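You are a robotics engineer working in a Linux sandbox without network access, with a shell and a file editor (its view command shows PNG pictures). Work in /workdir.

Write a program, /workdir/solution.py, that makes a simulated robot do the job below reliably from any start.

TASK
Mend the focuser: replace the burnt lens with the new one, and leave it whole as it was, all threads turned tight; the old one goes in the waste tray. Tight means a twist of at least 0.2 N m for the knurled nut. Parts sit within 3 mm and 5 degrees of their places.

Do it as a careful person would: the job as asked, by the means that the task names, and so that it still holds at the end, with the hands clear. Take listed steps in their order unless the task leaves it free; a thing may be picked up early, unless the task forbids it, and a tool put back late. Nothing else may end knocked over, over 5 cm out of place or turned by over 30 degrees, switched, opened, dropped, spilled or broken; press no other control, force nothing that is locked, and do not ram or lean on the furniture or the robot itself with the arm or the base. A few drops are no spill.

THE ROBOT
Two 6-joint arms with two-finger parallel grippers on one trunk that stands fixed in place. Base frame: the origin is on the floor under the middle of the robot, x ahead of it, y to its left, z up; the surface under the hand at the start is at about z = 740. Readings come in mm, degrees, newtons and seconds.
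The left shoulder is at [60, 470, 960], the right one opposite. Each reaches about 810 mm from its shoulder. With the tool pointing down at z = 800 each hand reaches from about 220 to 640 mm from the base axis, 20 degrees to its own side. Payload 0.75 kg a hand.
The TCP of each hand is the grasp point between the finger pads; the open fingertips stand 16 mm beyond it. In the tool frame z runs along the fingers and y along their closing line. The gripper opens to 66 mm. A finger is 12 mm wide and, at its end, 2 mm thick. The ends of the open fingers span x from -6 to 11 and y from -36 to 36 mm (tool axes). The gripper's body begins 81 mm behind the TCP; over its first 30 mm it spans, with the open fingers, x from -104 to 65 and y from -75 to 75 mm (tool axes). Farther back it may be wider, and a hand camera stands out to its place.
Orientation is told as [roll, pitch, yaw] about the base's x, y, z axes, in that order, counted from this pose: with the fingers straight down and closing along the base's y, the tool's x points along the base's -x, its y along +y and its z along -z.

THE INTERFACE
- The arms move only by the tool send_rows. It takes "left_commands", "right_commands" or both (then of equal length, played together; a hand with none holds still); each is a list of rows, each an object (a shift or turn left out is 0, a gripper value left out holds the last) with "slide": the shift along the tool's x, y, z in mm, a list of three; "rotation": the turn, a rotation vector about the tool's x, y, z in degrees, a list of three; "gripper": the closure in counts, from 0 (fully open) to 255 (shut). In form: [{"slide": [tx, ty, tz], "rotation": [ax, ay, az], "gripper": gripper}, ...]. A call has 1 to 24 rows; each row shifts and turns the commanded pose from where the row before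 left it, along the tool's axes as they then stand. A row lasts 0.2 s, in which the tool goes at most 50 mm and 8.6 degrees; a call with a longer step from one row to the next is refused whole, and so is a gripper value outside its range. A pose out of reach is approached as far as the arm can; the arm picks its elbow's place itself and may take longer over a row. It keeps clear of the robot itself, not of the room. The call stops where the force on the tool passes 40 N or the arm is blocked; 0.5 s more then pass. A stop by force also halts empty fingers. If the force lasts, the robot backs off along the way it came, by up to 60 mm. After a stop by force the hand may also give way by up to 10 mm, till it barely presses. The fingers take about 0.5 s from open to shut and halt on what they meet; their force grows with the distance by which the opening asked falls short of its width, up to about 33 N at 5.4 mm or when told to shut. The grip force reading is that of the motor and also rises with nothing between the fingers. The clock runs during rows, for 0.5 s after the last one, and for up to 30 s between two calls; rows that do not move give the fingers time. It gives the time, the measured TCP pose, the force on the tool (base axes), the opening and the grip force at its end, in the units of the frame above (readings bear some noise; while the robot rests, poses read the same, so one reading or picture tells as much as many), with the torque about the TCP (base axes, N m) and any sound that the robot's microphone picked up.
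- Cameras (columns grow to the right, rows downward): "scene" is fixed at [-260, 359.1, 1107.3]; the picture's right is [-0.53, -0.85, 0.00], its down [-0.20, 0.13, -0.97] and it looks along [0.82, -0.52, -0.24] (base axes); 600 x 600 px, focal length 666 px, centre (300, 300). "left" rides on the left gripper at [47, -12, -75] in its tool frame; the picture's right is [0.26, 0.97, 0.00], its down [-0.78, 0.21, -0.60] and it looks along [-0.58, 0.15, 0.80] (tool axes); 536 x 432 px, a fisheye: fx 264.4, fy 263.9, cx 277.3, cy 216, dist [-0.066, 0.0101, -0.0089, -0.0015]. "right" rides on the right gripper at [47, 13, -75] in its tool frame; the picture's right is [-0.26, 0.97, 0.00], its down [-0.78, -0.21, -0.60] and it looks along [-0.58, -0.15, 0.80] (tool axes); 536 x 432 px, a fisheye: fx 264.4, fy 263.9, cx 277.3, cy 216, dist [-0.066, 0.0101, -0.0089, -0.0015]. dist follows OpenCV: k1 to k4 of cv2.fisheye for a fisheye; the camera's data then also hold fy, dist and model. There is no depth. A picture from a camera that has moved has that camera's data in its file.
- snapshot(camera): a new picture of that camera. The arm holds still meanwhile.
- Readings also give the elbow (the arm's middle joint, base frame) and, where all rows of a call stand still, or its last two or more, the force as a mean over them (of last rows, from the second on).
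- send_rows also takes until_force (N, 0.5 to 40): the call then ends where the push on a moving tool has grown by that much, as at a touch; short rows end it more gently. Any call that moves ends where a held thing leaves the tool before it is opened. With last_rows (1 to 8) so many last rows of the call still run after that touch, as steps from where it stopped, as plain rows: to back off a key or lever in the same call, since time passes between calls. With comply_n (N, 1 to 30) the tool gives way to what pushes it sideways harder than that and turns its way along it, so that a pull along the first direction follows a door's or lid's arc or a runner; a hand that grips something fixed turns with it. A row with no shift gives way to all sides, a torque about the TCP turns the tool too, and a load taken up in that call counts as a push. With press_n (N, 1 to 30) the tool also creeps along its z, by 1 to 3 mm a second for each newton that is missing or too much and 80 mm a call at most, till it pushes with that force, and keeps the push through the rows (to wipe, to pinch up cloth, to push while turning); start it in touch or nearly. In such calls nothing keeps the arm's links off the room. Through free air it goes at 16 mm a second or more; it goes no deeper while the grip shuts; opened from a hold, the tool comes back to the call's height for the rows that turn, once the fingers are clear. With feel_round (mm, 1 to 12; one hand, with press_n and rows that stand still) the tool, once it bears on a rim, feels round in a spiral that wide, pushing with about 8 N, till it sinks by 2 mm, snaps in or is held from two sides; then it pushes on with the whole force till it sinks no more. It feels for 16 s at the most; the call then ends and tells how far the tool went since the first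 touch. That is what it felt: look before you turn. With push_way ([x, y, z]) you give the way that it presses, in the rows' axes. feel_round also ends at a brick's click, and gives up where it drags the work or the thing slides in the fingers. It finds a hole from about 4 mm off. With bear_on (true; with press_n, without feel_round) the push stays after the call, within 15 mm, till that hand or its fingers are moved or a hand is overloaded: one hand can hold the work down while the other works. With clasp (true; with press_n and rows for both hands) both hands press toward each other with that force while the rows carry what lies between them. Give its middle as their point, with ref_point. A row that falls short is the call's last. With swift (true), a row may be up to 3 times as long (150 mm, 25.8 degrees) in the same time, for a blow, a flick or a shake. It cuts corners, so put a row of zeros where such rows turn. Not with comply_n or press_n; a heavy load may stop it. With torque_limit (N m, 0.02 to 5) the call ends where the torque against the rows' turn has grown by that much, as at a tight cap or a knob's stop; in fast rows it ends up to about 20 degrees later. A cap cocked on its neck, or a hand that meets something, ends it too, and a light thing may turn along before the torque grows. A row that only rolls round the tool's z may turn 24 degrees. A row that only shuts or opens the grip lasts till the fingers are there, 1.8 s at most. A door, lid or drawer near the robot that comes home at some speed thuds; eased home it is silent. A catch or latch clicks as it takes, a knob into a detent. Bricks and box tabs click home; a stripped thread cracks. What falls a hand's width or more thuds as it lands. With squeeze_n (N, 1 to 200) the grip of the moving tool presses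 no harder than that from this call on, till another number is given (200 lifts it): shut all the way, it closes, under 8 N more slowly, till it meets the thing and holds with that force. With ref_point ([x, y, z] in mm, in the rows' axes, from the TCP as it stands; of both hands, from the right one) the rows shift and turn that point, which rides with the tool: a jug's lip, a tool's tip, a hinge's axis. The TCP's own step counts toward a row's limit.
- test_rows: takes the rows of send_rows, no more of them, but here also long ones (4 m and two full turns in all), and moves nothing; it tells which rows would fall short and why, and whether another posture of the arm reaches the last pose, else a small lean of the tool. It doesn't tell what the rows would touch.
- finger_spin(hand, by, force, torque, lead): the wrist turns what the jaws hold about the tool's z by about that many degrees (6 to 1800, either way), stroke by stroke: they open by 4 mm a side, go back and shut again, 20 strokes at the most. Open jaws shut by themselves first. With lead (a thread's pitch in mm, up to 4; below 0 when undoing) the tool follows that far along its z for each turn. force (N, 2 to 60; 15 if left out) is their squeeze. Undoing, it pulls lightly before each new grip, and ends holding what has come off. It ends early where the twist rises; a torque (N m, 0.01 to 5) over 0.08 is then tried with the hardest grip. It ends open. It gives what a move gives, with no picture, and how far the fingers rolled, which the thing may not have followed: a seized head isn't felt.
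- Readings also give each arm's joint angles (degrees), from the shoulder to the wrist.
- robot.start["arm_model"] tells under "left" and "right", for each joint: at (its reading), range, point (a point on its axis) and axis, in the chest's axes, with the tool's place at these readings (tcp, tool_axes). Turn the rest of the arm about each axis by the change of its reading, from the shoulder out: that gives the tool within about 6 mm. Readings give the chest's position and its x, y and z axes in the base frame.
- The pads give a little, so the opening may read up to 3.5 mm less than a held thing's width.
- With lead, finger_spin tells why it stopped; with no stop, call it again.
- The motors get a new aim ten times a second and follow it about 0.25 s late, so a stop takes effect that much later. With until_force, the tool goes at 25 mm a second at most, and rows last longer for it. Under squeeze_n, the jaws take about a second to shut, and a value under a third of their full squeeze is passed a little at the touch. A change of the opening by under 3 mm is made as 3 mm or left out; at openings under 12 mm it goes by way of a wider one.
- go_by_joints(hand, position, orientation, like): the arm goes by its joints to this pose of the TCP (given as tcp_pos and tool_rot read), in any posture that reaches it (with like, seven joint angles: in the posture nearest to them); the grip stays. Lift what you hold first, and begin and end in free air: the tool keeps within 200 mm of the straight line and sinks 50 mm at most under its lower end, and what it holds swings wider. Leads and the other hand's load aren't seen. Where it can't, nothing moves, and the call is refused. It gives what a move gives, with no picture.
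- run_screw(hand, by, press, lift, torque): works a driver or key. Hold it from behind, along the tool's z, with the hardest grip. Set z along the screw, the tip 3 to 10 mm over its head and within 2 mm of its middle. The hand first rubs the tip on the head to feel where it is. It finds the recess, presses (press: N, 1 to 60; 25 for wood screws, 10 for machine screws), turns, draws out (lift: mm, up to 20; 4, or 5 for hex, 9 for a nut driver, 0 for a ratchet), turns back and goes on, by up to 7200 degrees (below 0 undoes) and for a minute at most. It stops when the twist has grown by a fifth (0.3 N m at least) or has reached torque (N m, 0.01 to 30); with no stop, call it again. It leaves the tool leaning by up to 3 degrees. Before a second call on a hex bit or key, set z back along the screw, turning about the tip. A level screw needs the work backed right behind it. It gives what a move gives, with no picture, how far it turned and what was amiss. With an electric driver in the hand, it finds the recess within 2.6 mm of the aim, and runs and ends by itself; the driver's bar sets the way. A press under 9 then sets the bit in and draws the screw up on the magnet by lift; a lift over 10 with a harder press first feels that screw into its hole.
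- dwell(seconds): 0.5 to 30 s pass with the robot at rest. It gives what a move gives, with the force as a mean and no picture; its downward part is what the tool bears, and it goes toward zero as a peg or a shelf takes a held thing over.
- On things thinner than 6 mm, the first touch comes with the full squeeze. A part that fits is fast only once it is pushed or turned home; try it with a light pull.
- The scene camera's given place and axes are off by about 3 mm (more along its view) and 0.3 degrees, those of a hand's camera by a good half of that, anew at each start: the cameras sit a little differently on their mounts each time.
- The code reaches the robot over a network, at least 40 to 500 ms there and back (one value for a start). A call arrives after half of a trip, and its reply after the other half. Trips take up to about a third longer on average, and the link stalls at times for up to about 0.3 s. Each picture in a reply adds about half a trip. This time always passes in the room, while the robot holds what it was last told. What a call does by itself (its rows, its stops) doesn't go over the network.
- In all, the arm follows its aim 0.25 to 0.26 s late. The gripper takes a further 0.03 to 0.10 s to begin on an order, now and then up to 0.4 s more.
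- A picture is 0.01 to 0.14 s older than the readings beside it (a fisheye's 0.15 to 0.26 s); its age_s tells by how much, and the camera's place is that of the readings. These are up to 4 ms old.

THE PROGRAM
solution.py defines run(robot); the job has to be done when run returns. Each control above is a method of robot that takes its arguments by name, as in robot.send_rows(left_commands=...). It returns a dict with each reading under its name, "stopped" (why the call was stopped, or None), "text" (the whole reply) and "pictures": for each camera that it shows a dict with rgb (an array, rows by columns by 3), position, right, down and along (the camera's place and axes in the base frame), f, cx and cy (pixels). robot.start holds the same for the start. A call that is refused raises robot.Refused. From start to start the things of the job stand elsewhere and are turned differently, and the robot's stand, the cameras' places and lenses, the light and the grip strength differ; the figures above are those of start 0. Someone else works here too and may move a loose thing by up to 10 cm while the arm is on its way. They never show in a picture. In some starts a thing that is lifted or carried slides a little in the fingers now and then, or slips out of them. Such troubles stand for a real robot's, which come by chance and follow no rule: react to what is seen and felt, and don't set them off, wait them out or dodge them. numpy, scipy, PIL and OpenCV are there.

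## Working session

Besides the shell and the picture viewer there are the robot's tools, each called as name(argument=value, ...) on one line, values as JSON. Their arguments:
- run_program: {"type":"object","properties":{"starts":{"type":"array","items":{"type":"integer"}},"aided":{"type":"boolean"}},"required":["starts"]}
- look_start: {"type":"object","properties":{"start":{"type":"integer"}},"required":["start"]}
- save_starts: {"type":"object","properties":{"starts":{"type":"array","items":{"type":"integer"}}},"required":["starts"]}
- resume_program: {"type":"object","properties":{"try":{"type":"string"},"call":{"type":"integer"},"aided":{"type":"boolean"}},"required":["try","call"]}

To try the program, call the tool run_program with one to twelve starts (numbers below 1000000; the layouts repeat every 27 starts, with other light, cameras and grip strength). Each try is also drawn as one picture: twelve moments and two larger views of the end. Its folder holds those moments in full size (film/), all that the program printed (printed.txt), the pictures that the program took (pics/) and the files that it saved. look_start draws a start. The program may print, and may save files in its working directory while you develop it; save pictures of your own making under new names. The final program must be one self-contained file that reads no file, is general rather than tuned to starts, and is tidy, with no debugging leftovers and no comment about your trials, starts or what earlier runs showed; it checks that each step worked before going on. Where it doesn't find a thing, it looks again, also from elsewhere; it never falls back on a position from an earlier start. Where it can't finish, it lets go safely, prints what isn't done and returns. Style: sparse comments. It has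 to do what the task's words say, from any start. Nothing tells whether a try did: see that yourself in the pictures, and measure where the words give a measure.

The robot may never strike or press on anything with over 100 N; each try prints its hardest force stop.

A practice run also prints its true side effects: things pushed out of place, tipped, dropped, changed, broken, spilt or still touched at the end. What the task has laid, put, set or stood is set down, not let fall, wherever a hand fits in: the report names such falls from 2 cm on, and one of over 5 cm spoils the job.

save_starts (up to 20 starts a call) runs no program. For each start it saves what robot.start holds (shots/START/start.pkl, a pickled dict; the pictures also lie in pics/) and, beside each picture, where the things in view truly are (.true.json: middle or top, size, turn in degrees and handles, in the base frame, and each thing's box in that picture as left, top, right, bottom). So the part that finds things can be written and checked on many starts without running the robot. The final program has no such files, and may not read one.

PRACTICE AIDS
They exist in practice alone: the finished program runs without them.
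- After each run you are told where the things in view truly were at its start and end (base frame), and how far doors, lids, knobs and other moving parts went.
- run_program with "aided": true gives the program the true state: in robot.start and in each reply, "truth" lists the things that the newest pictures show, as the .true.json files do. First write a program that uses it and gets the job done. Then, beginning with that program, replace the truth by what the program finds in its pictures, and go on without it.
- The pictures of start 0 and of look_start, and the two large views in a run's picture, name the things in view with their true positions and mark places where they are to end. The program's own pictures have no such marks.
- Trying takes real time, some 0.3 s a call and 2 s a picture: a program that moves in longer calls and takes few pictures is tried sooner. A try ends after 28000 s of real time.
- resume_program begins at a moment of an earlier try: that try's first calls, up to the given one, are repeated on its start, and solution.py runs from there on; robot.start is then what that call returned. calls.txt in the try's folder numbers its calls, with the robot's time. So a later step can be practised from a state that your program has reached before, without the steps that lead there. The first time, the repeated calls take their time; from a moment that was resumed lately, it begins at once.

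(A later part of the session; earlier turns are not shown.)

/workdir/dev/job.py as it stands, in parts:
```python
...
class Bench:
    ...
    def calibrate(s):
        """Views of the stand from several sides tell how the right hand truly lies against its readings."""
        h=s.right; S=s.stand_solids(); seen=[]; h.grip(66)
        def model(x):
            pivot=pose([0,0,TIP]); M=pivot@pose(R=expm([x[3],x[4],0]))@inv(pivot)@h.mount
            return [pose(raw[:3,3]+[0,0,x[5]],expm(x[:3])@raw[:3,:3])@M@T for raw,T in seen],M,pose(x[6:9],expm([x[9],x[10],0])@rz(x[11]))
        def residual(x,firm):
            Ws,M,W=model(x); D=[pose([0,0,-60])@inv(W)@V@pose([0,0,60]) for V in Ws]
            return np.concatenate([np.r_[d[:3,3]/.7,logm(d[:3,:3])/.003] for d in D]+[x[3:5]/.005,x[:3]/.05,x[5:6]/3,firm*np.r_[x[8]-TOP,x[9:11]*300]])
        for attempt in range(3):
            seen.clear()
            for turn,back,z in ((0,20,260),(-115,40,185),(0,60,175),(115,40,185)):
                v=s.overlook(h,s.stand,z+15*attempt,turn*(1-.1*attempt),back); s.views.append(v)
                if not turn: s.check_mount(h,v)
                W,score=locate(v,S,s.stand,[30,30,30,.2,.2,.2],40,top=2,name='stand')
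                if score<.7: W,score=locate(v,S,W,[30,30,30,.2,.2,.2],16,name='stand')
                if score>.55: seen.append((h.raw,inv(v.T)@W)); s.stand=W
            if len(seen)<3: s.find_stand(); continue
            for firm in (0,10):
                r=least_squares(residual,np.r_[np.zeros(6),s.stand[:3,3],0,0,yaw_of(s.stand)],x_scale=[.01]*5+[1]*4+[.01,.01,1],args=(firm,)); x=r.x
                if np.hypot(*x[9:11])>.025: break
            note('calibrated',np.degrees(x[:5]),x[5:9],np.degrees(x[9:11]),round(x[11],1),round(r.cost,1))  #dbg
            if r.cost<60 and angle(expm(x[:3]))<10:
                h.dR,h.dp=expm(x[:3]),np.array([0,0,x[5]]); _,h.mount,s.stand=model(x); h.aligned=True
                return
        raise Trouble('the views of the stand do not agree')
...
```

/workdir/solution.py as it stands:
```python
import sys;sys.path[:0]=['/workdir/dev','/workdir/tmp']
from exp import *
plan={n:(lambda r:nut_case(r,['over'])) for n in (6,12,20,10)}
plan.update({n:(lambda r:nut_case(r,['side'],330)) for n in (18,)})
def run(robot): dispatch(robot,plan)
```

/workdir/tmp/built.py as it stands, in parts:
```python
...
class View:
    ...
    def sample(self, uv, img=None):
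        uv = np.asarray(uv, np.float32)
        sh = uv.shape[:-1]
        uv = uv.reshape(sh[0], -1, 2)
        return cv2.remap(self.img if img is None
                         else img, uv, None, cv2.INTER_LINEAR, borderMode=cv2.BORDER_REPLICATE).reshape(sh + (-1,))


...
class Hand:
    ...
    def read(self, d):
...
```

```bash
cd /workdir; sed -n 380,540p dev/job.py; head -30 runs/057_start18/notes.txt; grep -h "calibrated" runs/05[2-7]_*/notes.txt | awk '{print $NF}' | sort -n | tail -30 | tr '\n' ' '
```

```text
    def put(s,h,W):
        """Sets the held part down, unless it meets something on the way. Tells whether it did."""
        name=h.holds; s.travel(h,s.within(h,raised(W@inv(h.held),45),600)); s.in_hand(h,h.look())
        G=W@inv(h.held); h.move(raised(G,12),step=8); h.lower(raised(G,-12))
        if h.error(G)[0][2]<-4: h.lower(raised(G,-12),short=4)
        note('put',name,h.error(G)[0],h.force)  #dbg
        if h.error(G)[0][2]<-9:
            h.move(raised(G,60),step=12); return False
        s.loose[name]=level(raised(h.pose@h.held,h.error(G)[0][2])); h.relax(); h.grip(h.width+12); h.move(raised(h.pose,45),step=12)
        return True
    def lay(s,h,spot):
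        """Sets the held part down at a spot, or at another one if that is taken or out of reach."""
        name=h.holds; nut='nut' in name
        def way(W):
            if nut: W=pose(W[:3,3],rz(yaw_of(W)+yaw_of(h.pose@h.held)-tool_yaw(h.pose)))
            ways=[W@pose(R=rz(side)) for side in range(0,360,60 if nut else 180)]
            rolls=[(abs(q[5]),i) for i,W in enumerate(ways) for q in [s.fits(h,W@inv(h.held),62,(name,),3,0,45)] if q is not None]
            return ways[min(rolls)[1]] if rolls else None
        for attempt in range(3):
            places=chain([spot] if spot is not None and not attempt else [],s.spots(name))
            W=next((W for W in map(way,places) if W is not None),None)
            if W is None: break
            if s.put(h,W): return
            s.free[cell(app(W,patch(20,20,3)))]=False
        raise Trouble('the %s could not be set down'%title(name))
    def usable(s,h,name,W,grasps):
        near=lambda G:np.linalg.norm(app(raised(G,60),[0,0,-200])-h.shoulder)<592
        return [g for g in grasps if near(W@g.T) and s.fits(h,W@g.T,min(62,g.opening),(name,),3,2,60) is not None]
    def fetch(s,name,grasps,wished=()):
        """Takes a part with one of these grasps, first moving it to where they fit if need be."""
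        for _ in range(5):
            if wished and s.pick(s.right,name,wished) or s.pick(s.right,name,grasps): return
            s.bring(name)
        raise Trouble('the %s cannot be taken where it lies'%title(name))
    def bring(s,name,wanted=lambda W:True):
        """Moves a part to a free spot by whatever grasp reaches it."""
        h=s.right; here=s.lie_of(h,name); hull=hull_points(h.side,60)
        def lands(g): return abs(grip_angle(inv(g.T)))<=43 or app(landing(name,inv(g.T),np.eye(4))[0],hull)[:,2].min()>0
        g=s.choose(h,here,list(filter(lands,any_grasp(name,here))),(name,),room=2,spare=0)
        if g is None: raise Trouble('the %s cannot be gripped where it lies'%title(name))
        if abs(grip_angle(inv(g.T)))>43: return s.turn_over(h,name,g)
        W=s.room_for(name,lambda W:wanted(W) and any(s.fits(h,W@pose(R=rz(side))@g.T,g.opening,(name,),6,4) is not None for side in (0,180)))
        if s.pick(h,name,[g]): s.lay(h,W)
    def turn_over(s,h,name,g):
        """Takes a part that lies the wrong way up, and sets it down turned as far as one grasp allows."""
        def way(spot):
            for W in (spot@pose(R=rz(side)) for side in range(0,360,45 if 'nut' in name else 180)):
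                poses=landing(name,inv(g.T),W); hull=np.vstack([app(G,hull_points(h.side,66)) for G in poses])
                if all(s.fits(h,G,60,(name,),7,3,45) is not None for G in poses[::7]) and s.free[cell(hull[hull[:,2]<TOP+130])].mean()>.97:
                    if abs(grip_angle(inv(g.T)))<145 or 'nut' in name or s.fits(h,pinch(W[:3,3]+[0,0,6],yaw_of(W),42),66,(name,),7,3) is not None: return W
        spot=s.spot(name,lambda W:way(W) is not None)
        if spot is None: raise Trouble('there is no room to turn the %s over'%title(name))
        spot=way(spot)
        if not s.pick(h,name,[g]): return
        poses=landing(name,h.held,spot); s.travel(h,raised(poses[0],40)); h.move(raised(poses[0],10),step=8); h.lower(raised(poses[0],-10))
        note('landed',h.error(poses[0])[0],h.force,round(grip_angle(h.held)),truth_of(name))  #dbg
        for G in poses[1:]:
            h.move(raised(G,-3),step=5,free=False)
            note('  swivel',h.error(G)[0],h.force,h.width,truth_of(name))  #dbg
        s.loose[name]=spot; h.relax(); h.grip(h.width+12); h.move(raised(h.pose,50),step=12); s.hunt(h,name)
    def tray_places(s,like):
        ways=sorted(product((0,-12,12,-24,24),(0,-20,20,-38,38)),key=lambda w:abs(w[0])+.6*abs(w[1]))
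        lie=pose([0,0,4]) if like[2,2]>0 else pose([0,0,20])@FLIP
        return [s.tray@pose([x,0,0],rz(side+turn))@lie for x,turn in ways for side in (0,180)]
    def tray_plan(s,W,offered=by_flats(LEANS)):
        """A hand and the grasps with which it can carry the burnt lens from W into the tray."""
        for h in (s.right,s.left):
            if max(s.reach(h,s.tray[:3,3]),s.reach(h,W[:3,3]))>740: continue
            at_start=s.usable(h,'burnt',W,offered)
            for T in s.tray_places(W) if at_start else ():
                grasps=s.usable(h,'burnt',T,at_start)
                if grasps: return h,grasps
    def in_tray(s,h):
        I=Sight(s.see_tray(h)).at(app(s.tray,patch(85,50,3)+[0,0,16])[:,None])[:,0]
        share=((I[:,0]<100)&(I[:,1]<25)&(I[:,3]>.9)).mean()
        note('in tray',round(share,2))  #dbg
        return share>.11
    def into_tray(s,h):
        for _ in range(5):
            g=inv(h.held); T=next((T for T in s.tray_places(h.pose@h.held) if s.fits(h,T@g,h.width+12,('burnt',),1.5,0,50) is not None),None)
            if T is None: break
            s.travel(h,s.within(h,raised(T@g,70),600)); v=h.look(); s.in_hand(h,v); W=s.tray
            for span in (30,0): W,score=locate(v,tray_model(),W,[6,6,2,.01,.01,.03],span,top=2,hidden=[(part_model('burnt'),h.pose@h.held)],name='tray')
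            if score<.5: s.see_tray(h)
            elif gap(W,s.tray)>7: s.tray=on_table(W)
            elif s.put(h,T): return
        raise Trouble('the burnt lens could not be put in the waste tray')
    def discard(s):
        def planned():
            W=s.loose['burnt']
            return s.tray_plan(W) or s.tray_plan(W,[g for g in any_grasp('burnt',W) if not 35<g.width<40])
        for _ in range(6):
            if 'burnt' not in s.loose: return
            W=s.loose['burnt']
            if np.all(np.abs(app(inv(s.tray),W[:3,3])[:2])<[85,50]) and middle(W)[2]<TOP+20 and slope(W)<10:
                h=min((s.right,s.left),key=lambda h:s.reach(h,s.tray[:3,3]))
                if s.in_tray(h): del s.loose['burnt']; return
                s.hunt(h,'burnt')
            plan=planned()
            if plan is None: s.bring('burnt',s.tray_plan); continue
            h=plan[0]
            if not h.aligned: s.align(h)
            s.see_tray(h); plan=planned()
            if plan and plan[0] is h and s.pick(h,'burnt',plan[1]): s.into_tray(h)
        raise Trouble('the burnt lens could not be put in the waste tray')

    def workable(s,W,spare=0):
        """The right hand reaches both nuts, and the patch of table that both hands reach is left free."""
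        return s.reach(s.right,app(W,[[46,0,0],[-46,0,0]])).max()<566-spare and gap(W,pose([310,0,0]))>148+spare
    def holds_for(s,h,*goals):
        """The best grip on the top plate for sliding the stand through the goals, and how awkward it is."""
        cost=lambda lean,tip:abs(lean)+2.5*abs(tip)
        for lean,tip in sorted(product(LEANS,(0,8,-8,16,-16)),key=lambda o:cost(*o)):
            grips=[pinch([4*np.sign(lean)*c,0,SEAT['white']-9+abs(lean)/8],90-90*c,lean,tip) for c in (1,-1)]
            grips=[g for g in grips if all(h.posture(raised(W@g,z),3) is not None for W in (s.stand,*goals) for z in (52,0))]
            if grips: return cost(lean,tip),min(grips,key=lambda g:abs(h.posture(s.stand@g)[5]))
    def hold_stand(s,h,g):
        if not h.aligned: s.align(h)
        for _ in range(3):
            h.grip(66); s.visit_stand(h,pose([0,0,56])@g)
            h.move(raised(s.stand@g,27),step=12,still=2); s.see_stand(h.look()); h.settle(raised(s.stand@g,25),2,4,1.5,2)
            if h.lower(s.stand@g,4) and h.error(s.stand@g)[0][2]<-7: continue
            h.settle(s.stand@g,1.5,2.5,1,3)
            if abs(h.grip(0)-48)<4.5: return
        raise Trouble('the stand could not be gripped')
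    def release_stand(s,h,W):
        h.relax(); h.relax(); s.stand=W; h.grip(66); h.move(raised(h.pose,27),step=10,still=0); h.move(s.within(h,raised(h.pose,30),605),step=10,still=2)
    def slide_stand(s,goal,near=8):
        for attempt in range(5):
            if gap(goal,s.stand)<near+3*attempt and abs(wrap(yaw_of(goal)-yaw_of(s.stand)))<6+2*attempt: return
            options=[(found[0]+12*(h is s.left),i,h,found[1]) for i,h in enumerate((s.right,s.left)) for found in [s.holds_for(h,goal)] if found]
            if not options: raise Trouble('the stand is out of reach')
            _,_,h,g=min(options); s.hold_stand(h,g)
            held=inv(h.pose)@s.stand; h.haul(goal@inv(on_table(s.stand))@h.pose)
            note('hauled',h.side,h.force,h.width)  #dbg
            s.release_stand(h,h.pose@held if tilt(s.stand)>1.5 else on_table(h.pose@held))
            s.visit_stand(h,pose([0,0,54])@g)
            note('stand at',s.stand[:3,3],yaw_of(s.stand),'goal',goal[:2,3],yaw_of(goal))  #dbg
        raise Trouble('the stand does not slide to where it should')
    def way_is_clear(s,goal,towed=None):
        blocks=s.blocks('stand',towed)[:-1]; body=patch(85,60); F=on_table(s.stand); turn=wrap(yaw_of(goal)-yaw_of(F))
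        if towed: body=np.vstack([body,app(inv(F)@on_table(s.loose[towed]),ring(OUT,0))])
        path=[app(pose(F[:3,3]+u*(goal[:3,3]-F[:3,3]),rz(yaw_of(F)+u*turn)),body+[0,0,5]) for u in (0,.25,.5,.75,1)]
        room=[clearance(P,blocks) for P in path]
        return s.free[cell(np.vstack(path))].mean()>.98 and min(room)>min(room[0]-1,12) and room[-1]>12
    def working_place(s):
        moves=sorted(product(range(-160,101,10),range(-220,61,10),(0,12,-12)),key=lambda m:np.hypot(m[0],m[1])+1.5*abs(m[2]))
        goals=(pose([x,y,0])@on_table(s.stand)@pose(R=rz(turn)) for x,y,turn in moves)
        return next((W for W in goals if s.workable(W,18) and s.way_is_clear(W)),None)
    def draw_stand_near(s):
        if s.workable(s.stand): return
        goal=s.working_place()
        if goal is None: s.bring('lens',lambda W:gap(W,s.stand)>260); goal=s.working_place()
        if goal is None: raise Trouble('there is no room to draw the stand within reach')
        s.slide_stand(goal,14); s.calibrate()
    def ways_off(s,resting):
        """Slides that take the base off the lens, with their costs. A foot that crosses the lens would drag it."""
        F=on_table(s.stand); L=on_table(s.loose['lens'])
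        for d in (F[:3,:3]@rz(turn)[:,0] for turn in range(0,360,10)):
            far=next(far for far in range(10,400,5) if leeway(pose(d*far)@F,L)>24)
            rubs=sum(clearance(app(F,FEET)+d*u,part_blocks('lens',L))<12 for u in range(0,far,5))
16/7     see stand 0.78 [402.53  42.65 759.06] 133.5 tilt [ 2.35 -4.74] moved [-5.47  6.65 19.06]
16/7     see stand 0.78 [402.52  42.59 759.3 ] 133.5 tilt [ 2.35 -4.78] moved [-0.01 -0.06  0.24]
16/7     see stand 0.17 [402.94  27.35 748.75] 164.1 tilt [0.75 1.71] moved [-5.06 -8.65  8.75]
16/7     see stand 0.2 [399.81  23.81 760.81] 163.3 tilt [2.52 0.5 ] moved [-3.12 -3.54 12.06]
16/7 seek stand 1.64 (array([402.52,  42.59, 759.3 ]), 134, 5)
19/8     see stand 0.9 [395.27  32.49 742.98] 132.6 tilt [ 3.37 -4.04] moved [ -7.25 -10.09 -16.32]
21/9     see stand 0.81 [402.04  29.23 744.19] 131.8 tilt [ 2.79 -4.12] moved [ 6.77 -3.27  1.21]
23/10     see stand 0.91 [400.2   28.45 743.17] 131.9 tilt [ 3.2  -4.18] moved [-1.84 -0.78 -1.03]
25/11     see stand 0.84 [399.68  25.62 740.9 ] 131.6 tilt [ 3.21 -3.47] moved [-0.52 -2.83 -2.27]
25/11 calibrated [-3.8  -3.17  2.85  0.35  0.04] [ -2.43 408.59  17.54 740.  ] [ 0. -0.] 134.8 15.9
25/11     see tray 0.77 [547.6  319.74 734.02] 90.9 tilt [ 1.01 -4.24] moved [ 7.6   9.74 -5.98]
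25/11     see tray 0.77 [549.85 321.48 731.23] 91.5 tilt [ 0.77 -5.36] moved [ 2.25  1.74 -2.79]
25/11     see tray 0.44 [562.68 266.27 740.93] 0.7 tilt [-0.04 -0.08] moved [2.68 6.27 0.93]
25/11     see tray 0.45 [562.85 266.4  740.97] 0.7 tilt [-0.23 -0.3 ] moved [0.17 0.13 0.04]
25/11     see tray 0.8 [514.86 303.44 743.47] 89.5 tilt [-2.05 -1.22] moved [-5.14  3.44  3.47]
25/11     see tray 0.8 [514.92 303.41 743.53] 89.4 tilt [-2.5  -1.27] moved [ 0.06 -0.03  0.06]
25/11     see tray 0.17 [557.23 355.1  739.63] 9.1 tilt [-0.22 -0.23] moved [ 7.23 -4.9  -0.37]
25/11     see tray 0.32 [560.23 342.91 737.51] 1.8 tilt [1.37 1.33] moved [  3.   -12.19  -2.12]
25/11 seek tray 1.66 (array([514.92, 303.41, 743.53]), 89, 3)
25/11     see lens 0.74 [ 621.6  -369.32  739.13] 93.0 tilt [-0.33 -0.11] moved [ 1.6   0.68 -0.87]
25/11     see lens 0.73 [ 621.85 -369.35  738.56] 93.1 tilt [-0.65 -0.23] moved [ 0.25 -0.03 -0.57]
25/11     see lens 0.17 [ 621.03 -382.33  740.16] 115.5 tilt [-0.04 -0.08] moved [  1.03 -12.33   0.16]
25/11     see lens 0.27 [ 623.68 -385.56  740.29] 106.4 tilt [-0.16 -0.28] moved [ 2.65 -3.22  0.12]
25/11     see lens 0.19 [ 627.26 -372.95  739.95] 70.1 tilt [0.3  0.08] moved [ 7.26 -2.95 -0.05]
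25/11     see lens 0.2 [ 627.47 -373.44  739.8 ] 71.7 tilt [0.38 0.06] moved [ 0.21 -0.49 -0.15]
25/11 seek lens 1.62 (array([ 621.85, -369.35,  738.56]), 93, 1)
29/12     see stand 0.85 [410.55  18.46 745.3 ] 134.4 tilt [ 0.26 -0.08] moved [1.96 0.93 5.29]
31/13     see stand 0.76 [410.99  18.68 745.9 ] 134.8 tilt [ 0.23 -0.04] moved [0.45 0.22 0.6 ]
32/13     lower 23.1 [-0.39  1.2   1.4 ] [0.14 0.04 0.06] [-5.2 -6.2  0.5]
33/13     lower 17.7 [ 0.71 -0.1  -0.6 ] [-0.01 -0.37  0.11] [-1.  -0.9  1.5]
18.6 19.3 19.5 19.5 19.6 19.7 20.9 21.0 21.8 21.8 23.6 24.4 24.5 27.2 28.0 29.1 29.9 29.9 31.4 31.9 33.8 36.9 37.0 54.7 55.1 59.5 62.0 64.5 65.0 66.4 
```

```bash
cd /workdir; grep -H "calibrated" runs/0[2-5][0-9]_*/notes.txt | awk '$NF>40' | cut -c1-190 | tail -40; grep -h "calibrated" runs/0[2-5][0-9]_*/notes.txt | wc -l
```

```text
runs/048_start5/notes.txt:230/43 calibrated [  6.1   -2.74 -14.45  -0.1    0.08] [  0.   364.64  12.41 749.33] [ 3.41 -5.29] 92.2 87.9
runs/054_start18/notes.txt:81/18 calibrated [-4.38 -2.54  3.29 -0.03 -0.14] [ -2.92 444.89 -90.48 740.  ] [ 0. -0.] 138.9 55.1
runs/055_start18/notes.txt:81/18 calibrated [-4.45 -2.5   3.29  0.03 -0.04] [ -2.89 445.28 -91.81 740.  ] [ 0. -0.] 138.8 54.7
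runs/056_start18/notes.txt:84/18 calibrated [-4.43 -2.56  3.11  0.03 -0.04] [ -3.32 444.31 -91.18 740.  ] [ 0. -0.] 138.8 65.0
runs/056_start18/notes.txt:92/22 calibrated [-4.42 -2.51  3.07  0.04 -0.07] [ -3.32 443.8  -91.1  740.  ] [ 0. -0.] 139.0 59.5
runs/057_start18/notes.txt:80/18 calibrated [-4.37 -2.48  3.17  0.06 -0.03] [ -3.44 445.21 -92.99 740.  ] [0. 0.] 138.3 66.4
runs/057_start18/notes.txt:88/22 calibrated [-4.38 -2.47  2.97  0.03 -0.04] [ -3.39 444.86 -93.07 740.  ] [ 0. -0.] 138.3 64.5
runs/057_start18/notes.txt:96/26 calibrated [-4.42 -2.48  3.11  0.   -0.02] [ -3.28 444.62 -93.01 740.  ] [0. 0.] 138.7 62.0
277
```

```bash
cd /workdir; python3 - <<'E'
import re
p='dev/job.py'; s=open(p).read()
assert s.count("r.cost<60 and")==1
s=s.replace("r.cost<60 and","r.cost<80+50*attempt and")
open(p,'w').write(s)
E
mkdir -p old/v058; cp dev/*.py old/v058/
python3 tools/build.py | grep -v unread; cp solution.py old/v058/solution_built.py
python3 -c "
import solution; print('ok', hasattr(solution,'run'))"
grep -n "note(\|truth\|open(\|pickle\|dbg\|import " solution.py | head -30
python3 - <<'E'
import random
r=random.SystemRandom()
d=r.sample(range(1000,1000000),12)
print(d)
open('/workdir/tmp/draws.txt','a').write(str(d)+'\n')
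E
head -60 solution.py
```

```text
unused: []
2380 lines
ok True
2:from collections import namedtuple
3:from itertools import chain, product
5:import cv2
6:import numpy as np
7:from scipy.optimize import least_squares
8:from scipy.spatial import cKDTree
9:from scipy.spatial.transform import Rotation
[126853, 350141, 909316, 790934, 510858, 298488, 983097, 721419, 936685, 575281, 907888, 541807]
"""Mends the focuser: swaps the burnt lens for the new one and puts the old one in the waste tray."""
from collections import namedtuple
from itertools import chain, product

import cv2
import numpy as np
from scipy.optimize import least_squares
from scipy.spatial import cKDTree
from scipy.spatial.transform import Rotation


# Geometry and edge fitting

def expm(v):
    return Rotation.from_rotvec(v).as_matrix()


def logm(R):
    return Rotation.from_matrix(R).as_rotvec()


def pose(p=(0, 0, 0), R=None):
    T = np.eye(4)
    T[:3, 3] = p
    if R is not None:
        T[:3, :3] = R
    return T


def inv(T):
    return pose(-T[:3, :3].T @ T[:3, 3], T[:3, :3].T)


def app(T, P):
    return np.asarray(P, float) @ T[:3, :3].T + T[:3, 3]


def rz(a):
    return expm([0, 0, np.radians(a)])


def ry(a):
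    return expm([0, np.radians(a), 0])


def heading(v):
    return np.degrees(np.arctan2(v[1], v[0]))


def yaw_of(R):
    return heading(R[:, 0])


def unit(v):
    return v / np.maximum(np.linalg.norm(v, axis=-1, keepdims=True), 1e-09)


def ortho(R):
    u, _, v = np.linalg.svd(R)
    return u @ v
```

run_program(starts=[126853,350141,909316,790934,510858,298488,983097,721419,936685,575281,907888,541807], aided=false)

```text
start 126853: the program ran to its end; ended at 2480 s after 1808 calls; force stops 0; side effects: none; picture: runs/058_start126853/film.png
truly, at the start (base frame, mm): service stand middle [484.0, -212.0, 797.0], turned -39.0 degrees; collimator middle [484.0, -212.0, 766.0], turned -39.0 degrees; spacer block middle [484.0, -212.0, 785.0], turned -39.0 degrees; lens middle [623.0, -283.0, 748.0], turned -72.0 degrees; cover glass middle [484.0, -212.0, 820.0], turned -39.0 degrees; nozzle plate middle [484.0, -212.0, 843.0], turned -39.0 degrees; knurled nut middle [448.0, -183.0, 847.0], turned -39.0 degrees; knurled nut middle [520.0, -241.0, 847.0], turned -39.0 degrees; burnt lens middle [484.0, -212.0, 804.0], turned -39.0 degrees; waste tray top [510.0, 180.0, 744.0], turned -90.0 degrees; cylinder barrel middle [245.0, 240.0, 765.0], turned -81.0 degrees; waste tray middle [510.0, 180.0, 755.0], turned -90.0 degrees
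truly, at the end (base frame, mm): service stand middle [483.0, -213.0, 797.0], turned -40.0 degrees; collimator middle [483.0, -213.0, 766.0], turned -40.0 degrees; spacer block middle [483.0, -213.0, 785.0], turned -40.0 degrees; lens middle [483.0, -214.0, 804.0], turned -40.0 degrees; cover glass middle [483.0, -214.0, 820.0], turned -40.0 degrees; nozzle plate middle [483.0, -214.0, 843.0], turned -40.0 degrees; knurled nut middle [448.0, -184.0, 847.0], turned -50.0 degrees; knurled nut middle [519.0, -243.0, 847.0], turned -40.0 degrees; burnt lens middle [514.0, 172.0, 752.0], turned 87.0 degrees; waste tray top [510.0, 180.0, 744.0], turned -90.0 degrees; cylinder barrel middle [245.0, 240.0, 765.0], turned -81.0 degrees; waste tray middle [510.0, 180.0, 755.0], turned -90.0 degrees
Setback: the cover glass slipped out of the fingers
Setback: the new lens does not go onto the posts
Setback: the new lens does not go onto the posts
Setback: the new lens does not go onto the posts
Setback: the nozzle plate does not go onto the posts
Setback: the nozzle plate does not go onto the posts
Setback: the nozzle plate does not go onto the posts
The focuser is mended.

start 350141: the program ran to its end; ended at 2099 s after 932 calls; force stops 0; side effects: lh nozzle is still touched; picture: runs/058_start350141/film.png
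truly, at the start (base frame, mm): service stand middle [545.0, -122.0, 801.0], turned -77.0 degrees; collimator middle [544.0, -123.0, 770.0], turned -77.0 degrees; spacer block middle [545.0, -123.0, 789.0], turned -77.0 degrees; lens middle [519.0, -185.0, 756.0], turned -114.0 degrees; cover glass middle [546.0, -121.0, 824.0], turned -77.0 degrees; nozzle plate middle [547.0, -120.0, 848.0], turned -77.0 degrees; knurled nut middle [536.0, -76.0, 850.0], turned -77.0 degrees; knurled nut middle [558.0, -165.0, 852.0], turned -77.0 degrees; burnt lens middle [545.0, -122.0, 808.0], turned -77.0 degrees; waste tray top [560.0, 330.0, 744.0], turned -90.0 degrees; cylinder barrel middle [295.0, 390.0, 765.0], turned -81.0 degrees; waste tray middle [560.0, 330.0, 755.0], turned -90.0 degrees
truly, at the end (base frame, mm): service stand middle [449.0, -195.0, 797.0], turned -81.0 degrees; collimator middle [449.0, -195.0, 766.0], turned -81.0 degrees; spacer block middle [449.0, -195.0, 785.0], turned -81.0 degrees; lens middle [369.0, -326.0, 748.0], turned -83.0 degrees; cover glass middle [448.0, -196.0, 820.0], turned -81.0 degrees; nozzle plate middle [313.0, -401.0, 1024.0], turned -4.0 degrees; knurled nut middle [478.0, -347.0, 747.0], turned 130.0 degrees; knurled nut middle [435.0, -347.0, 747.0], turned 135.0 degrees; burnt lens middle [449.0, -196.0, 804.0], turned -81.0 degrees; waste tray top [560.0, 330.0, 744.0], turned -90.0 degrees; cylinder barrel middle [295.0, 390.0, 765.0], turned -81.0 degrees; waste tray middle [560.0, 330.0, 755.0], turned -90.0 degrees
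Setback: the nozzle plate slipped out of the fingers
Setback: the nozzle plate slipped out of the fingers
Setback: a place is out of reach
Setback: the nozzle plate could not be set down
Setback: the nozzle plate could not be set down
Setback: the nozzle plate could not be set down
Setback: the nozzle plate could not be set down
Setback: the nozzle plate could not be set down
Setback: the nozzle plate could not be set down
While tidying up: the nozzle plate could not be set down
While tidying up: the nozzle plate could not be set down
Not done: the burnt lens is not taken out; the burnt lens is not in the waste tray; the new lens is not on the posts; the nozzle plate is not on the posts; the nuts are not both tight; the stand is not back in its place

start 909316: the program ran to its end; ended at 2104 s after 1136 calls; force stops 2, the hardest at 53 N; side effects: none; picture: runs/058_start909316/film.png
truly, at the start (base frame, mm): service stand middle [486.0, -269.0, 797.0], turned -153.0 degrees; collimator middle [486.0, -268.0, 766.0], turned -153.0 degrees; spacer block middle [486.0, -268.0, 785.0], turned -153.0 degrees; lens middle [376.0, -443.0, 748.0], turned 44.0 degrees; cover glass middle [486.0, -269.0, 820.0], turned -153.0 degrees; nozzle plate middle [486.0, -269.0, 843.0], turned -153.0 degrees; knurled nut middle [527.0, -248.0, 847.0], turned -153.0 degrees; knurled nut middle [445.0, -290.0, 847.0], turned -153.0 degrees; burnt lens middle [486.0, -268.0, 804.0], turned -153.0 degrees; waste tray top [510.0, 130.0, 744.0], turned -90.0 degrees; cylinder barrel middle [245.0, 190.0, 765.0], turned -81.0 degrees; waste tray middle [510.0, 130.0, 755.0], turned -90.0 degrees
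truly, at the end (base frame, mm): service stand middle [486.0, -269.0, 797.0], turned -153.0 degrees; collimator middle [486.0, -269.0, 766.0], turned -153.0 degrees; spacer block middle [486.0, -269.0, 785.0], turned -153.0 degrees; lens middle [486.0, -269.0, 804.0], turned 27.0 degrees; cover glass middle [486.0, -269.0, 820.0], turned -154.0 degrees; nozzle plate middle [486.0, -269.0, 843.0], turned -153.0 degrees; knurled nut middle [527.0, -248.0, 847.0], turned -157.0 degrees; knurled nut middle [445.0, -290.0, 847.0], turned -153.0 degrees; burnt lens middle [512.0, 131.0, 752.0], turned -89.0 degrees; waste tray top [510.0, 130.0, 744.0], turned -90.0 degrees; cylinder barrel middle [245.0, 190.0, 765.0], turned -81.0 degrees
Setback: the cover glass slipped out of the fingers
Setback: the cover glass could not be laid right way up
Setback: the knurled nut slipped out of the fingers
The focuser is mended.

start 790934: the program ran to its end; ended at 963 s after 705 calls; force stops 0; side effects: none; picture: runs/058_start790934/film.png
truly, at the start (base frame, mm): service stand middle [463.0, -232.0, 797.0], turned -74.0 degrees; collimator middle [463.0, -232.0, 766.0], turned -74.0 degrees; spacer block middle [463.0, -232.0, 785.0], turned -74.0 degrees; lens middle [584.0, -411.0, 748.0], turned -86.0 degrees; cover glass middle [463.0, -232.0, 820.0], turned -74.0 degrees; nozzle plate middle [463.0, -232.0, 843.0], turned -74.0 degrees; knurled nut middle [451.0, -188.0, 847.0], turned -74.0 degrees; knurled nut middle [476.0, -277.0, 847.0], turned -74.0 degrees; burnt lens middle [463.0, -232.0, 804.0], turned -74.0 degrees; waste tray top [510.0, 180.0, 744.0], turned -90.0 degrees; cylinder barrel middle [245.0, 240.0, 765.0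], turned -81.0 degrees; waste tray middle [510.0, 180.0, 755.0], turned -90.0 degrees
truly, at the end (base frame, mm): service stand middle [461.0, -232.0, 797.0], turned -73.0 degrees; collimator middle [461.0, -232.0, 766.0], turned -73.0 degrees; spacer block middle [461.0, -232.0, 785.0], turned -74.0 degrees; lens middle [460.0, -232.0, 804.0], turned -73.0 degrees; cover glass middle [460.0, -232.0, 820.0], turned -73.0 degrees; nozzle plate middle [461.0, -232.0, 843.0], turned -73.0 degrees; knurled nut middle [448.0, -188.0, 847.0], turned -73.0 degrees; knurled nut middle [474.0, -276.0, 847.0], turned -73.0 degrees; burnt lens middle [510.0, 176.0, 752.0], turned -92.0 degrees; waste tray top [510.0, 180.0, 744.0], turned -90.0 degrees; cylinder barrel middle [245.0, 240.0, 765.0], turned -81.0 degrees; waste tray middle [510.0, 180.0, 755.0], turned -90.0 degrees
The focuser is mended.

start 510858: the program ran to its end; ended at 1110 s after 846 calls; force stops 0; side effects: none; picture: runs/058_start510858/film.png
truly, at the start (base frame, mm): service stand middle [413.0, 18.0, 797.0], turned -45.0 degrees; collimator middle [413.0, 18.0, 766.0], turned -45.0 degrees; spacer block middle [413.0, 18.0, 785.0], turned -45.0 degrees; lens middle [606.0, -376.0, 748.0], turned -87.0 degrees; cover glass middle [413.0, 18.0, 820.0], turned -45.0 degrees; nozzle plate middle [413.0, 18.0, 843.0], turned -45.0 degrees; knurled nut middle [380.0, 50.0, 847.0], turned -45.0 degrees; knurled nut middle [446.0, -15.0, 847.0], turned -45.0 degrees; burnt lens middle [413.0, 18.0, 804.0], turned -45.0 degrees; waste tray top [510.0, 280.0, 744.0], turned -90.0 degrees; cylinder barrel middle [245.0, 340.0, 765.0], turned -81.0 degrees; waste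 tray middle [510.0, 280.0, 755.0], turned -90.0 degrees
truly, at the end (base frame, mm): service stand middle [411.0, 19.0, 797.0], turned -45.0 degrees; collimator middle [411.0, 19.0, 766.0], turned -45.0 degrees; spacer block middle [411.0, 19.0, 785.0], turned -45.0 degrees; lens middle [411.0, 19.0, 804.0], turned -45.0 degrees; cover glass middle [411.0, 19.0, 820.0], turned -45.0 degrees; nozzle plate middle [410.0, 19.0, 843.0], turned -45.0 degrees; knurled nut middle [378.0, 51.0, 847.0], turned -39.0 degrees; knurled nut middle [443.0, -13.0, 847.0], turned -39.0 degrees; burnt lens middle [513.0, 288.0, 752.0], turned -86.0 degrees; waste tray top [510.0, 280.0, 744.0], turned -90.0 degrees; cylinder barrel middle [245.0, 340.0, 765.0], turned -81.0 degrees; waste tray middle [510.0, 280.0, 755.0], turned -90.0 degrees
The focuser is mended.

start 298488: the program ran to its end; ended at 1259 s after 896 calls; force stops 0; side effects: none; picture: runs/058_start298488/film.png
truly, at the start (base frame, mm): service stand middle [493.0, -136.0, 804.0], turned -16.0 degrees; collimator middle [491.0, -140.0, 773.0], turned -16.0 degrees; spacer block middle [492.0, -138.0, 792.0], turned -16.0 degrees; lens middle [515.0, -236.0, 748.0], turned -59.0 degrees; cover glass middle [493.0, -133.0, 827.0], turned -16.0 degrees; nozzle plate middle [494.0, -130.0, 850.0], turned -16.0 degrees; knurled nut middle [450.0, -116.0, 854.0], turned -16.0 degrees; knurled nut middle [539.0, -142.0, 854.0], turned -16.0 degrees; burnt lens middle [493.0, -135.0, 811.0], turned -16.0 degrees; waste tray top [572.0, 118.0, 744.0], turned -39.0 degrees; waste tray middle [572.0, 118.0, 755.0], turned -39.0 degrees; cylinder barrel middle [295.0, 390.0, 765.0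], turned -81.0 degrees
truly, at the end (base frame, mm): service stand middle [496.0, -149.0, 797.0], turned -13.0 degrees; collimator middle [496.0, -149.0, 766.0], turned -13.0 degrees; spacer block middle [496.0, -149.0, 785.0], turned -13.0 degrees; lens middle [496.0, -149.0, 804.0], turned -12.0 degrees; cover glass middle [495.0, -149.0, 820.0], turned -13.0 degrees; nozzle plate middle [495.0, -149.0, 843.0], turned -13.0 degrees; knurled nut middle [451.0, -139.0, 847.0], turned -6.0 degrees; knurled nut middle [541.0, -159.0, 847.0], turned -1.0 degrees; burnt lens middle [579.0, 112.0, 752.0], turned 140.0 degrees; waste tray top [572.0, 118.0, 744.0], turned -39.0 degrees
The focuser is mended.

start 983097: the program ran to its end; ended at 625 s after 279 calls; force stops 0; side effects: none; picture: runs/058_start983097/film.png
truly, at the start (base frame, mm): service stand middle [530.0, -252.0, 805.0], turned -89.0 degrees; collimator middle [528.0, -254.0, 774.0], turned -89.0 degrees; spacer block middle [529.0, -253.0, 793.0], turned -89.0 degrees; lens middle [492.0, -330.0, 752.0], turned -43.0 degrees; cover glass middle [531.0, -250.0, 828.0], turned -89.0 degrees; nozzle plate middle [532.0, -248.0, 852.0], turned -89.0 degrees; knurled nut middle [531.0, -202.0, 851.0], turned -89.0 degrees; knurled nut middle [533.0, -293.0, 859.0], turned -89.0 degrees; burnt lens middle [530.0, -251.0, 812.0], turned -89.0 degrees; waste tray top [397.0, 6.0, 744.0], turned 107.0 degrees; waste tray middle [397.0, 6.0, 755.0], turned 107.0 degrees; cylinder barrel middle [245.0, 290.0, 765.0], turned -81.0 degrees
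truly, at the end (base frame, mm): service stand middle [534.0, -254.0, 805.0], turned -89.0 degrees; collimator middle [532.0, -257.0, 775.0], turned -89.0 degrees; spacer block middle [533.0, -255.0, 793.0], turned -89.0 degrees; lens middle [497.0, -332.0, 752.0], turned -42.0 degrees; cover glass middle [535.0, -252.0, 828.0], turned -89.0 degrees; nozzle plate middle [535.0, -250.0, 852.0], turned -89.0 degrees; knurled nut middle [535.0, -204.0, 851.0], turned -89.0 degrees; knurled nut middle [537.0, -296.0, 859.0], turned -89.0 degrees; burnt lens middle [534.0, -254.0, 812.0], turned -89.0 degrees; waste tray top [397.0, 6.0, 744.0], turned 107.0 degrees; cylinder barrel middle [245.0, 290.0, 765.0], turned -81.0 degrees
Setback: the new lens is wedged in the base of the stand and does not come free
Not done: the burnt lens is not taken out; the burnt lens is not in the waste tray; the new lens is not on the posts

start 721419: the program ran to its end; ended at 1330 s after 828 calls; force stops 0; side effects: none; picture: runs/058_start721419/film.png
truly, at the start (base frame, mm): service stand middle [529.0, -147.0, 797.0], turned -133.0 degrees; collimator middle [529.0, -147.0, 766.0], turned -133.0 degrees; spacer block middle [529.0, -147.0, 785.0], turned -133.0 degrees; lens middle [514.0, -348.0, 748.0], turned -88.0 degrees; cover glass middle [529.0, -147.0, 820.0], turned -133.0 degrees; nozzle plate middle [529.0, -147.0, 843.0], turned -133.0 degrees; knurled nut middle [561.0, -114.0, 847.0], turned -133.0 degrees; knurled nut middle [498.0, -181.0, 847.0], turned -133.0 degrees; burnt lens middle [529.0, -147.0, 804.0], turned -133.0 degrees; waste tray top [510.0, 180.0, 744.0], turned -90.0 degrees; cylinder barrel middle [245.0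, 240.0, 765.0], turned -81.0 degrees; waste tray middle [510.0, 180.0, 755.0], turned -90.0 degrees
truly, at the end (base frame, mm): service stand middle [525.0, -149.0, 797.0], turned -134.0 degrees; collimator middle [526.0, -148.0, 766.0], turned -134.0 degrees; spacer block middle [526.0, -149.0, 785.0], turned -134.0 degrees; lens middle [526.0, -149.0, 804.0], turned -134.0 degrees; cover glass middle [526.0, -148.0, 820.0], turned -134.0 degrees; nozzle plate middle [525.0, -149.0, 843.0], turned -134.0 degrees; knurled nut middle [493.0, -182.0, 847.0], turned -134.0 degrees; burnt lens middle [514.0, 168.0, 752.0], turned 88.0 degrees; waste tray top [510.0, 180.0, 744.0], turned -90.0 degrees; cylinder barrel middle [245.0, 240.0, 765.0], turned -81.0 degrees; waste tray middle [510.0, 180.0, 755.0], turned -90.0 degrees
The focuser is mended.

start 936685: the program ran to its end; ended at 1184 s after 826 calls; force stops 0; side effects: none; picture: runs/058_start936685/film.png
truly, at the start (base frame, mm): service stand middle [525.0, -254.0, 807.0], turned -55.0 degrees; collimator middle [529.0, -253.0, 776.0], turned -55.0 degrees; spacer block middle [527.0, -253.0, 795.0], turned -55.0 degrees; lens middle [585.0, -302.0, 748.0], turned -68.0 degrees; cover glass middle [522.0, -254.0, 830.0], turned -55.0 degrees; nozzle plate middle [519.0, -255.0, 853.0], turned -55.0 degrees; knurled nut middle [492.0, -217.0, 854.0], turned -55.0 degrees; knurled nut middle [544.0, -293.0, 859.0], turned -55.0 degrees; burnt lens middle [524.0, -254.0, 814.0], turned -55.0 degrees; waste tray top [410.0, -64.0, 744.0], turned -178.0 degrees; waste tray middle [410.0, -64.0, 755.0], turned -178.0 degrees; cylinder barrel middle [245.0, 240.0,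 765.0], turned -81.0 degrees
truly, at the end (base frame, mm): service stand middle [530.0, -254.0, 797.0], turned -55.0 degrees; collimator middle [530.0, -253.0, 766.0], turned -55.0 degrees; spacer block middle [530.0, -253.0, 785.0], turned -55.0 degrees; lens middle [530.0, -254.0, 804.0], turned -55.0 degrees; cover glass middle [530.0, -253.0, 820.0], turned -55.0 degrees; nozzle plate middle [529.0, -254.0, 843.0], turned -55.0 degrees; knurled nut middle [504.0, -216.0, 847.0], turned -49.0 degrees; knurled nut middle [556.0, -291.0, 847.0], turned -49.0 degrees; burnt lens middle [410.0, -67.0, 752.0], turned -178.0 degrees; waste tray top [410.0, -64.0, 744.0], turned -178.0 degrees; cylinder barrel middle [245.0, 240.0, 765.0], turned -81.0 degrees
The focuser is mended.

start 575281: the program ran to its end; ended at 1339 s after 850 calls; force stops 0; side effects: none; picture: runs/058_start575281/film.png
truly, at the start (base frame, mm): service stand middle [461.0, -69.0, 797.0], turned -69.0 degrees; collimator middle [461.0, -68.0, 766.0], turned -69.0 degrees; spacer block middle [461.0, -68.0, 785.0], turned -69.0 degrees; lens middle [673.0, -340.0, 748.0], turned -69.0 degrees; cover glass middle [461.0, -68.0, 820.0], turned -69.0 degrees; nozzle plate middle [461.0, -68.0, 843.0], turned -69.0 degrees; knurled nut middle [444.0, -26.0, 847.0], turned -69.0 degrees; knurled nut middle [477.0, -111.0, 847.0], turned -69.0 degrees; burnt lens middle [461.0, -68.0, 804.0], turned -69.0 degrees; waste tray top [510.0, 180.0, 744.0], turned -90.0 degrees; cylinder barrel middle [245.0, 240.0, 765.0], turned -81.0 degrees; waste tray middle [510.0, 180.0, 755.0], turned -90.0 degrees
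truly, at the end (base frame, mm): service stand middle [463.0, -71.0, 797.0], turned -69.0 degrees; collimator middle [463.0, -71.0, 766.0], turned -69.0 degrees; spacer block middle [463.0, -71.0, 785.0], turned -69.0 degrees; lens middle [463.0, -72.0, 804.0], turned 111.0 degrees; cover glass middle [463.0, -71.0, 820.0], turned -69.0 degrees; nozzle plate middle [463.0, -71.0, 843.0], turned -69.0 degrees; knurled nut middle [446.0, -28.0, 847.0], turned -71.0 degrees; burnt lens middle [515.0, 182.0, 752.0], turned -89.0 degrees; waste tray top [510.0, 180.0, 744.0], turned -90.0 degrees; waste tray middle [510.0, 180.0, 755.0], turned -90.0 degrees
The focuser is mended.

start 907888: the program ran to its end; ended at 1410 s after 874 calls; force stops 0; side effects: none; picture: runs/058_start907888/film.png
truly, at the start (base frame, mm): service stand middle [505.0, -114.0, 797.0], turned -111.0 degrees; collimator middle [505.0, -113.0, 766.0], turned -111.0 degrees; spacer block middle [505.0, -113.0, 785.0], turned -111.0 degrees; lens middle [391.0, -155.0, 748.0], turned -79.0 degrees; cover glass middle [505.0, -113.0, 820.0], turned -111.0 degrees; nozzle plate middle [505.0, -113.0, 843.0], turned -111.0 degrees; knurled nut middle [522.0, -71.0, 847.0], turned -111.0 degrees; knurled nut middle [489.0, -157.0, 847.0], turned -111.0 degrees; burnt lens middle [505.0, -113.0, 804.0], turned -111.0 degrees; waste tray top [455.0, 162.0, 744.0], turned -80.0 degrees; waste tray middle [455.0, 162.0, 755.0], turned -80.0 degrees; cylinder barrel middle [245.0, 390.0, 765.0], turned -81.0 degrees
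truly, at the end (base frame, mm): service stand middle [506.0, -118.0, 797.0], turned -111.0 degrees; collimator middle [506.0, -118.0, 766.0], turned -111.0 degrees; spacer block middle [506.0, -118.0, 785.0], turned -111.0 degrees; lens middle [506.0, -118.0, 804.0], turned -111.0 degrees; nozzle plate middle [506.0, -118.0, 843.0], turned -111.0 degrees; knurled nut middle [522.0, -75.0, 847.0], turned -108.0 degrees; burnt lens middle [458.0, 152.0, 752.0], turned -80.0 degrees; waste tray top [455.0, 162.0, 744.0], turned -80.0 degrees; waste tray middle [455.0, 162.0, 755.0], turned -80.0 degrees
The focuser is mended.

start 541807: the program ran to its end; ended at 1837 s after 957 calls; force stops 0; side effects: none; picture: runs/058_start541807/film.png
truly, at the start (base frame, mm): service stand middle [408.0, -119.0, 799.0], turned -63.0 degrees; collimator middle [409.0, -118.0, 768.0], turned -63.0 degrees; spacer block middle [408.0, -119.0, 787.0], turned -63.0 degrees; lens middle [470.0, -163.0, 753.0], turned -74.0 degrees; cover glass middle [407.0, -119.0, 822.0], turned -63.0 degrees; nozzle plate middle [406.0, -120.0, 846.0], turned -63.0 degrees; knurled nut middle [385.0, -79.0, 849.0], turned -63.0 degrees; knurled nut middle [427.0, -161.0, 849.0], turned -63.0 degrees; burnt lens middle [407.0, -119.0, 806.0], turned -63.0 degrees; waste tray top [458.0, 160.0, 744.0], turned -59.0 degrees; waste tray middle [458.0, 160.0, 755.0], turned -59.0 degrees
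truly, at the end (base frame, mm): service stand middle [407.0, -119.0, 797.0], turned -64.0 degrees; collimator middle [407.0, -119.0, 766.0], turned -64.0 degrees; spacer block middle [407.0, -119.0, 785.0], turned -64.0 degrees; lens middle [407.0, -119.0, 804.0], turned -65.0 degrees; cover glass middle [407.0, -120.0, 820.0], turned -64.0 degrees; nozzle plate middle [408.0, -119.0, 843.0], turned -64.0 degrees; knurled nut middle [387.0, -78.0, 847.0], turned -44.0 degrees; knurled nut middle [428.0, -160.0, 847.0], turned -58.0 degrees; burnt lens middle [459.0, 160.0, 752.0], turned -60.0 degrees; waste tray top [458.0, 160.0, 744.0], turned -59.0 degrees; cylinder barrel middle [245.0, 390.0, 765.0], turned -81.0 degrees; waste tray middle [458.0, 160.0, 755.0], turned -59.0 degrees
The focuser is mended.
```

```bash
cd /workdir; for s in 126853 350141 909316 790934 510858 298488 983097 721419 936685 575281 907888 541807; do echo "$s layout $((s%27))"; done; ls runs/058_start350141 | head; ls runs/058_start350141/pics | wc -l; tail -5 runs/058_start350141/calls.txt | cut -c1-250; cmp solution.py old/v058/solution_built.py && echo same
```

```text
126853 layout 7
350141 layout 5
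909316 layout 10
790934 layout 23
510858 layout 18
298488 layout 3
983097 layout 0
721419 layout 6
936685 layout 1
575281 layout 19
907888 layout 13
541807 layout 25
calls.txt
film
film.png
pics
printed.txt
solution.py
220
928 2063.1 s send_rows
929 2063.2 s snapshot
930 2065.3 s send_rows
931 2096.1 s send_rows
932 2098.5 s send_rows
same
```

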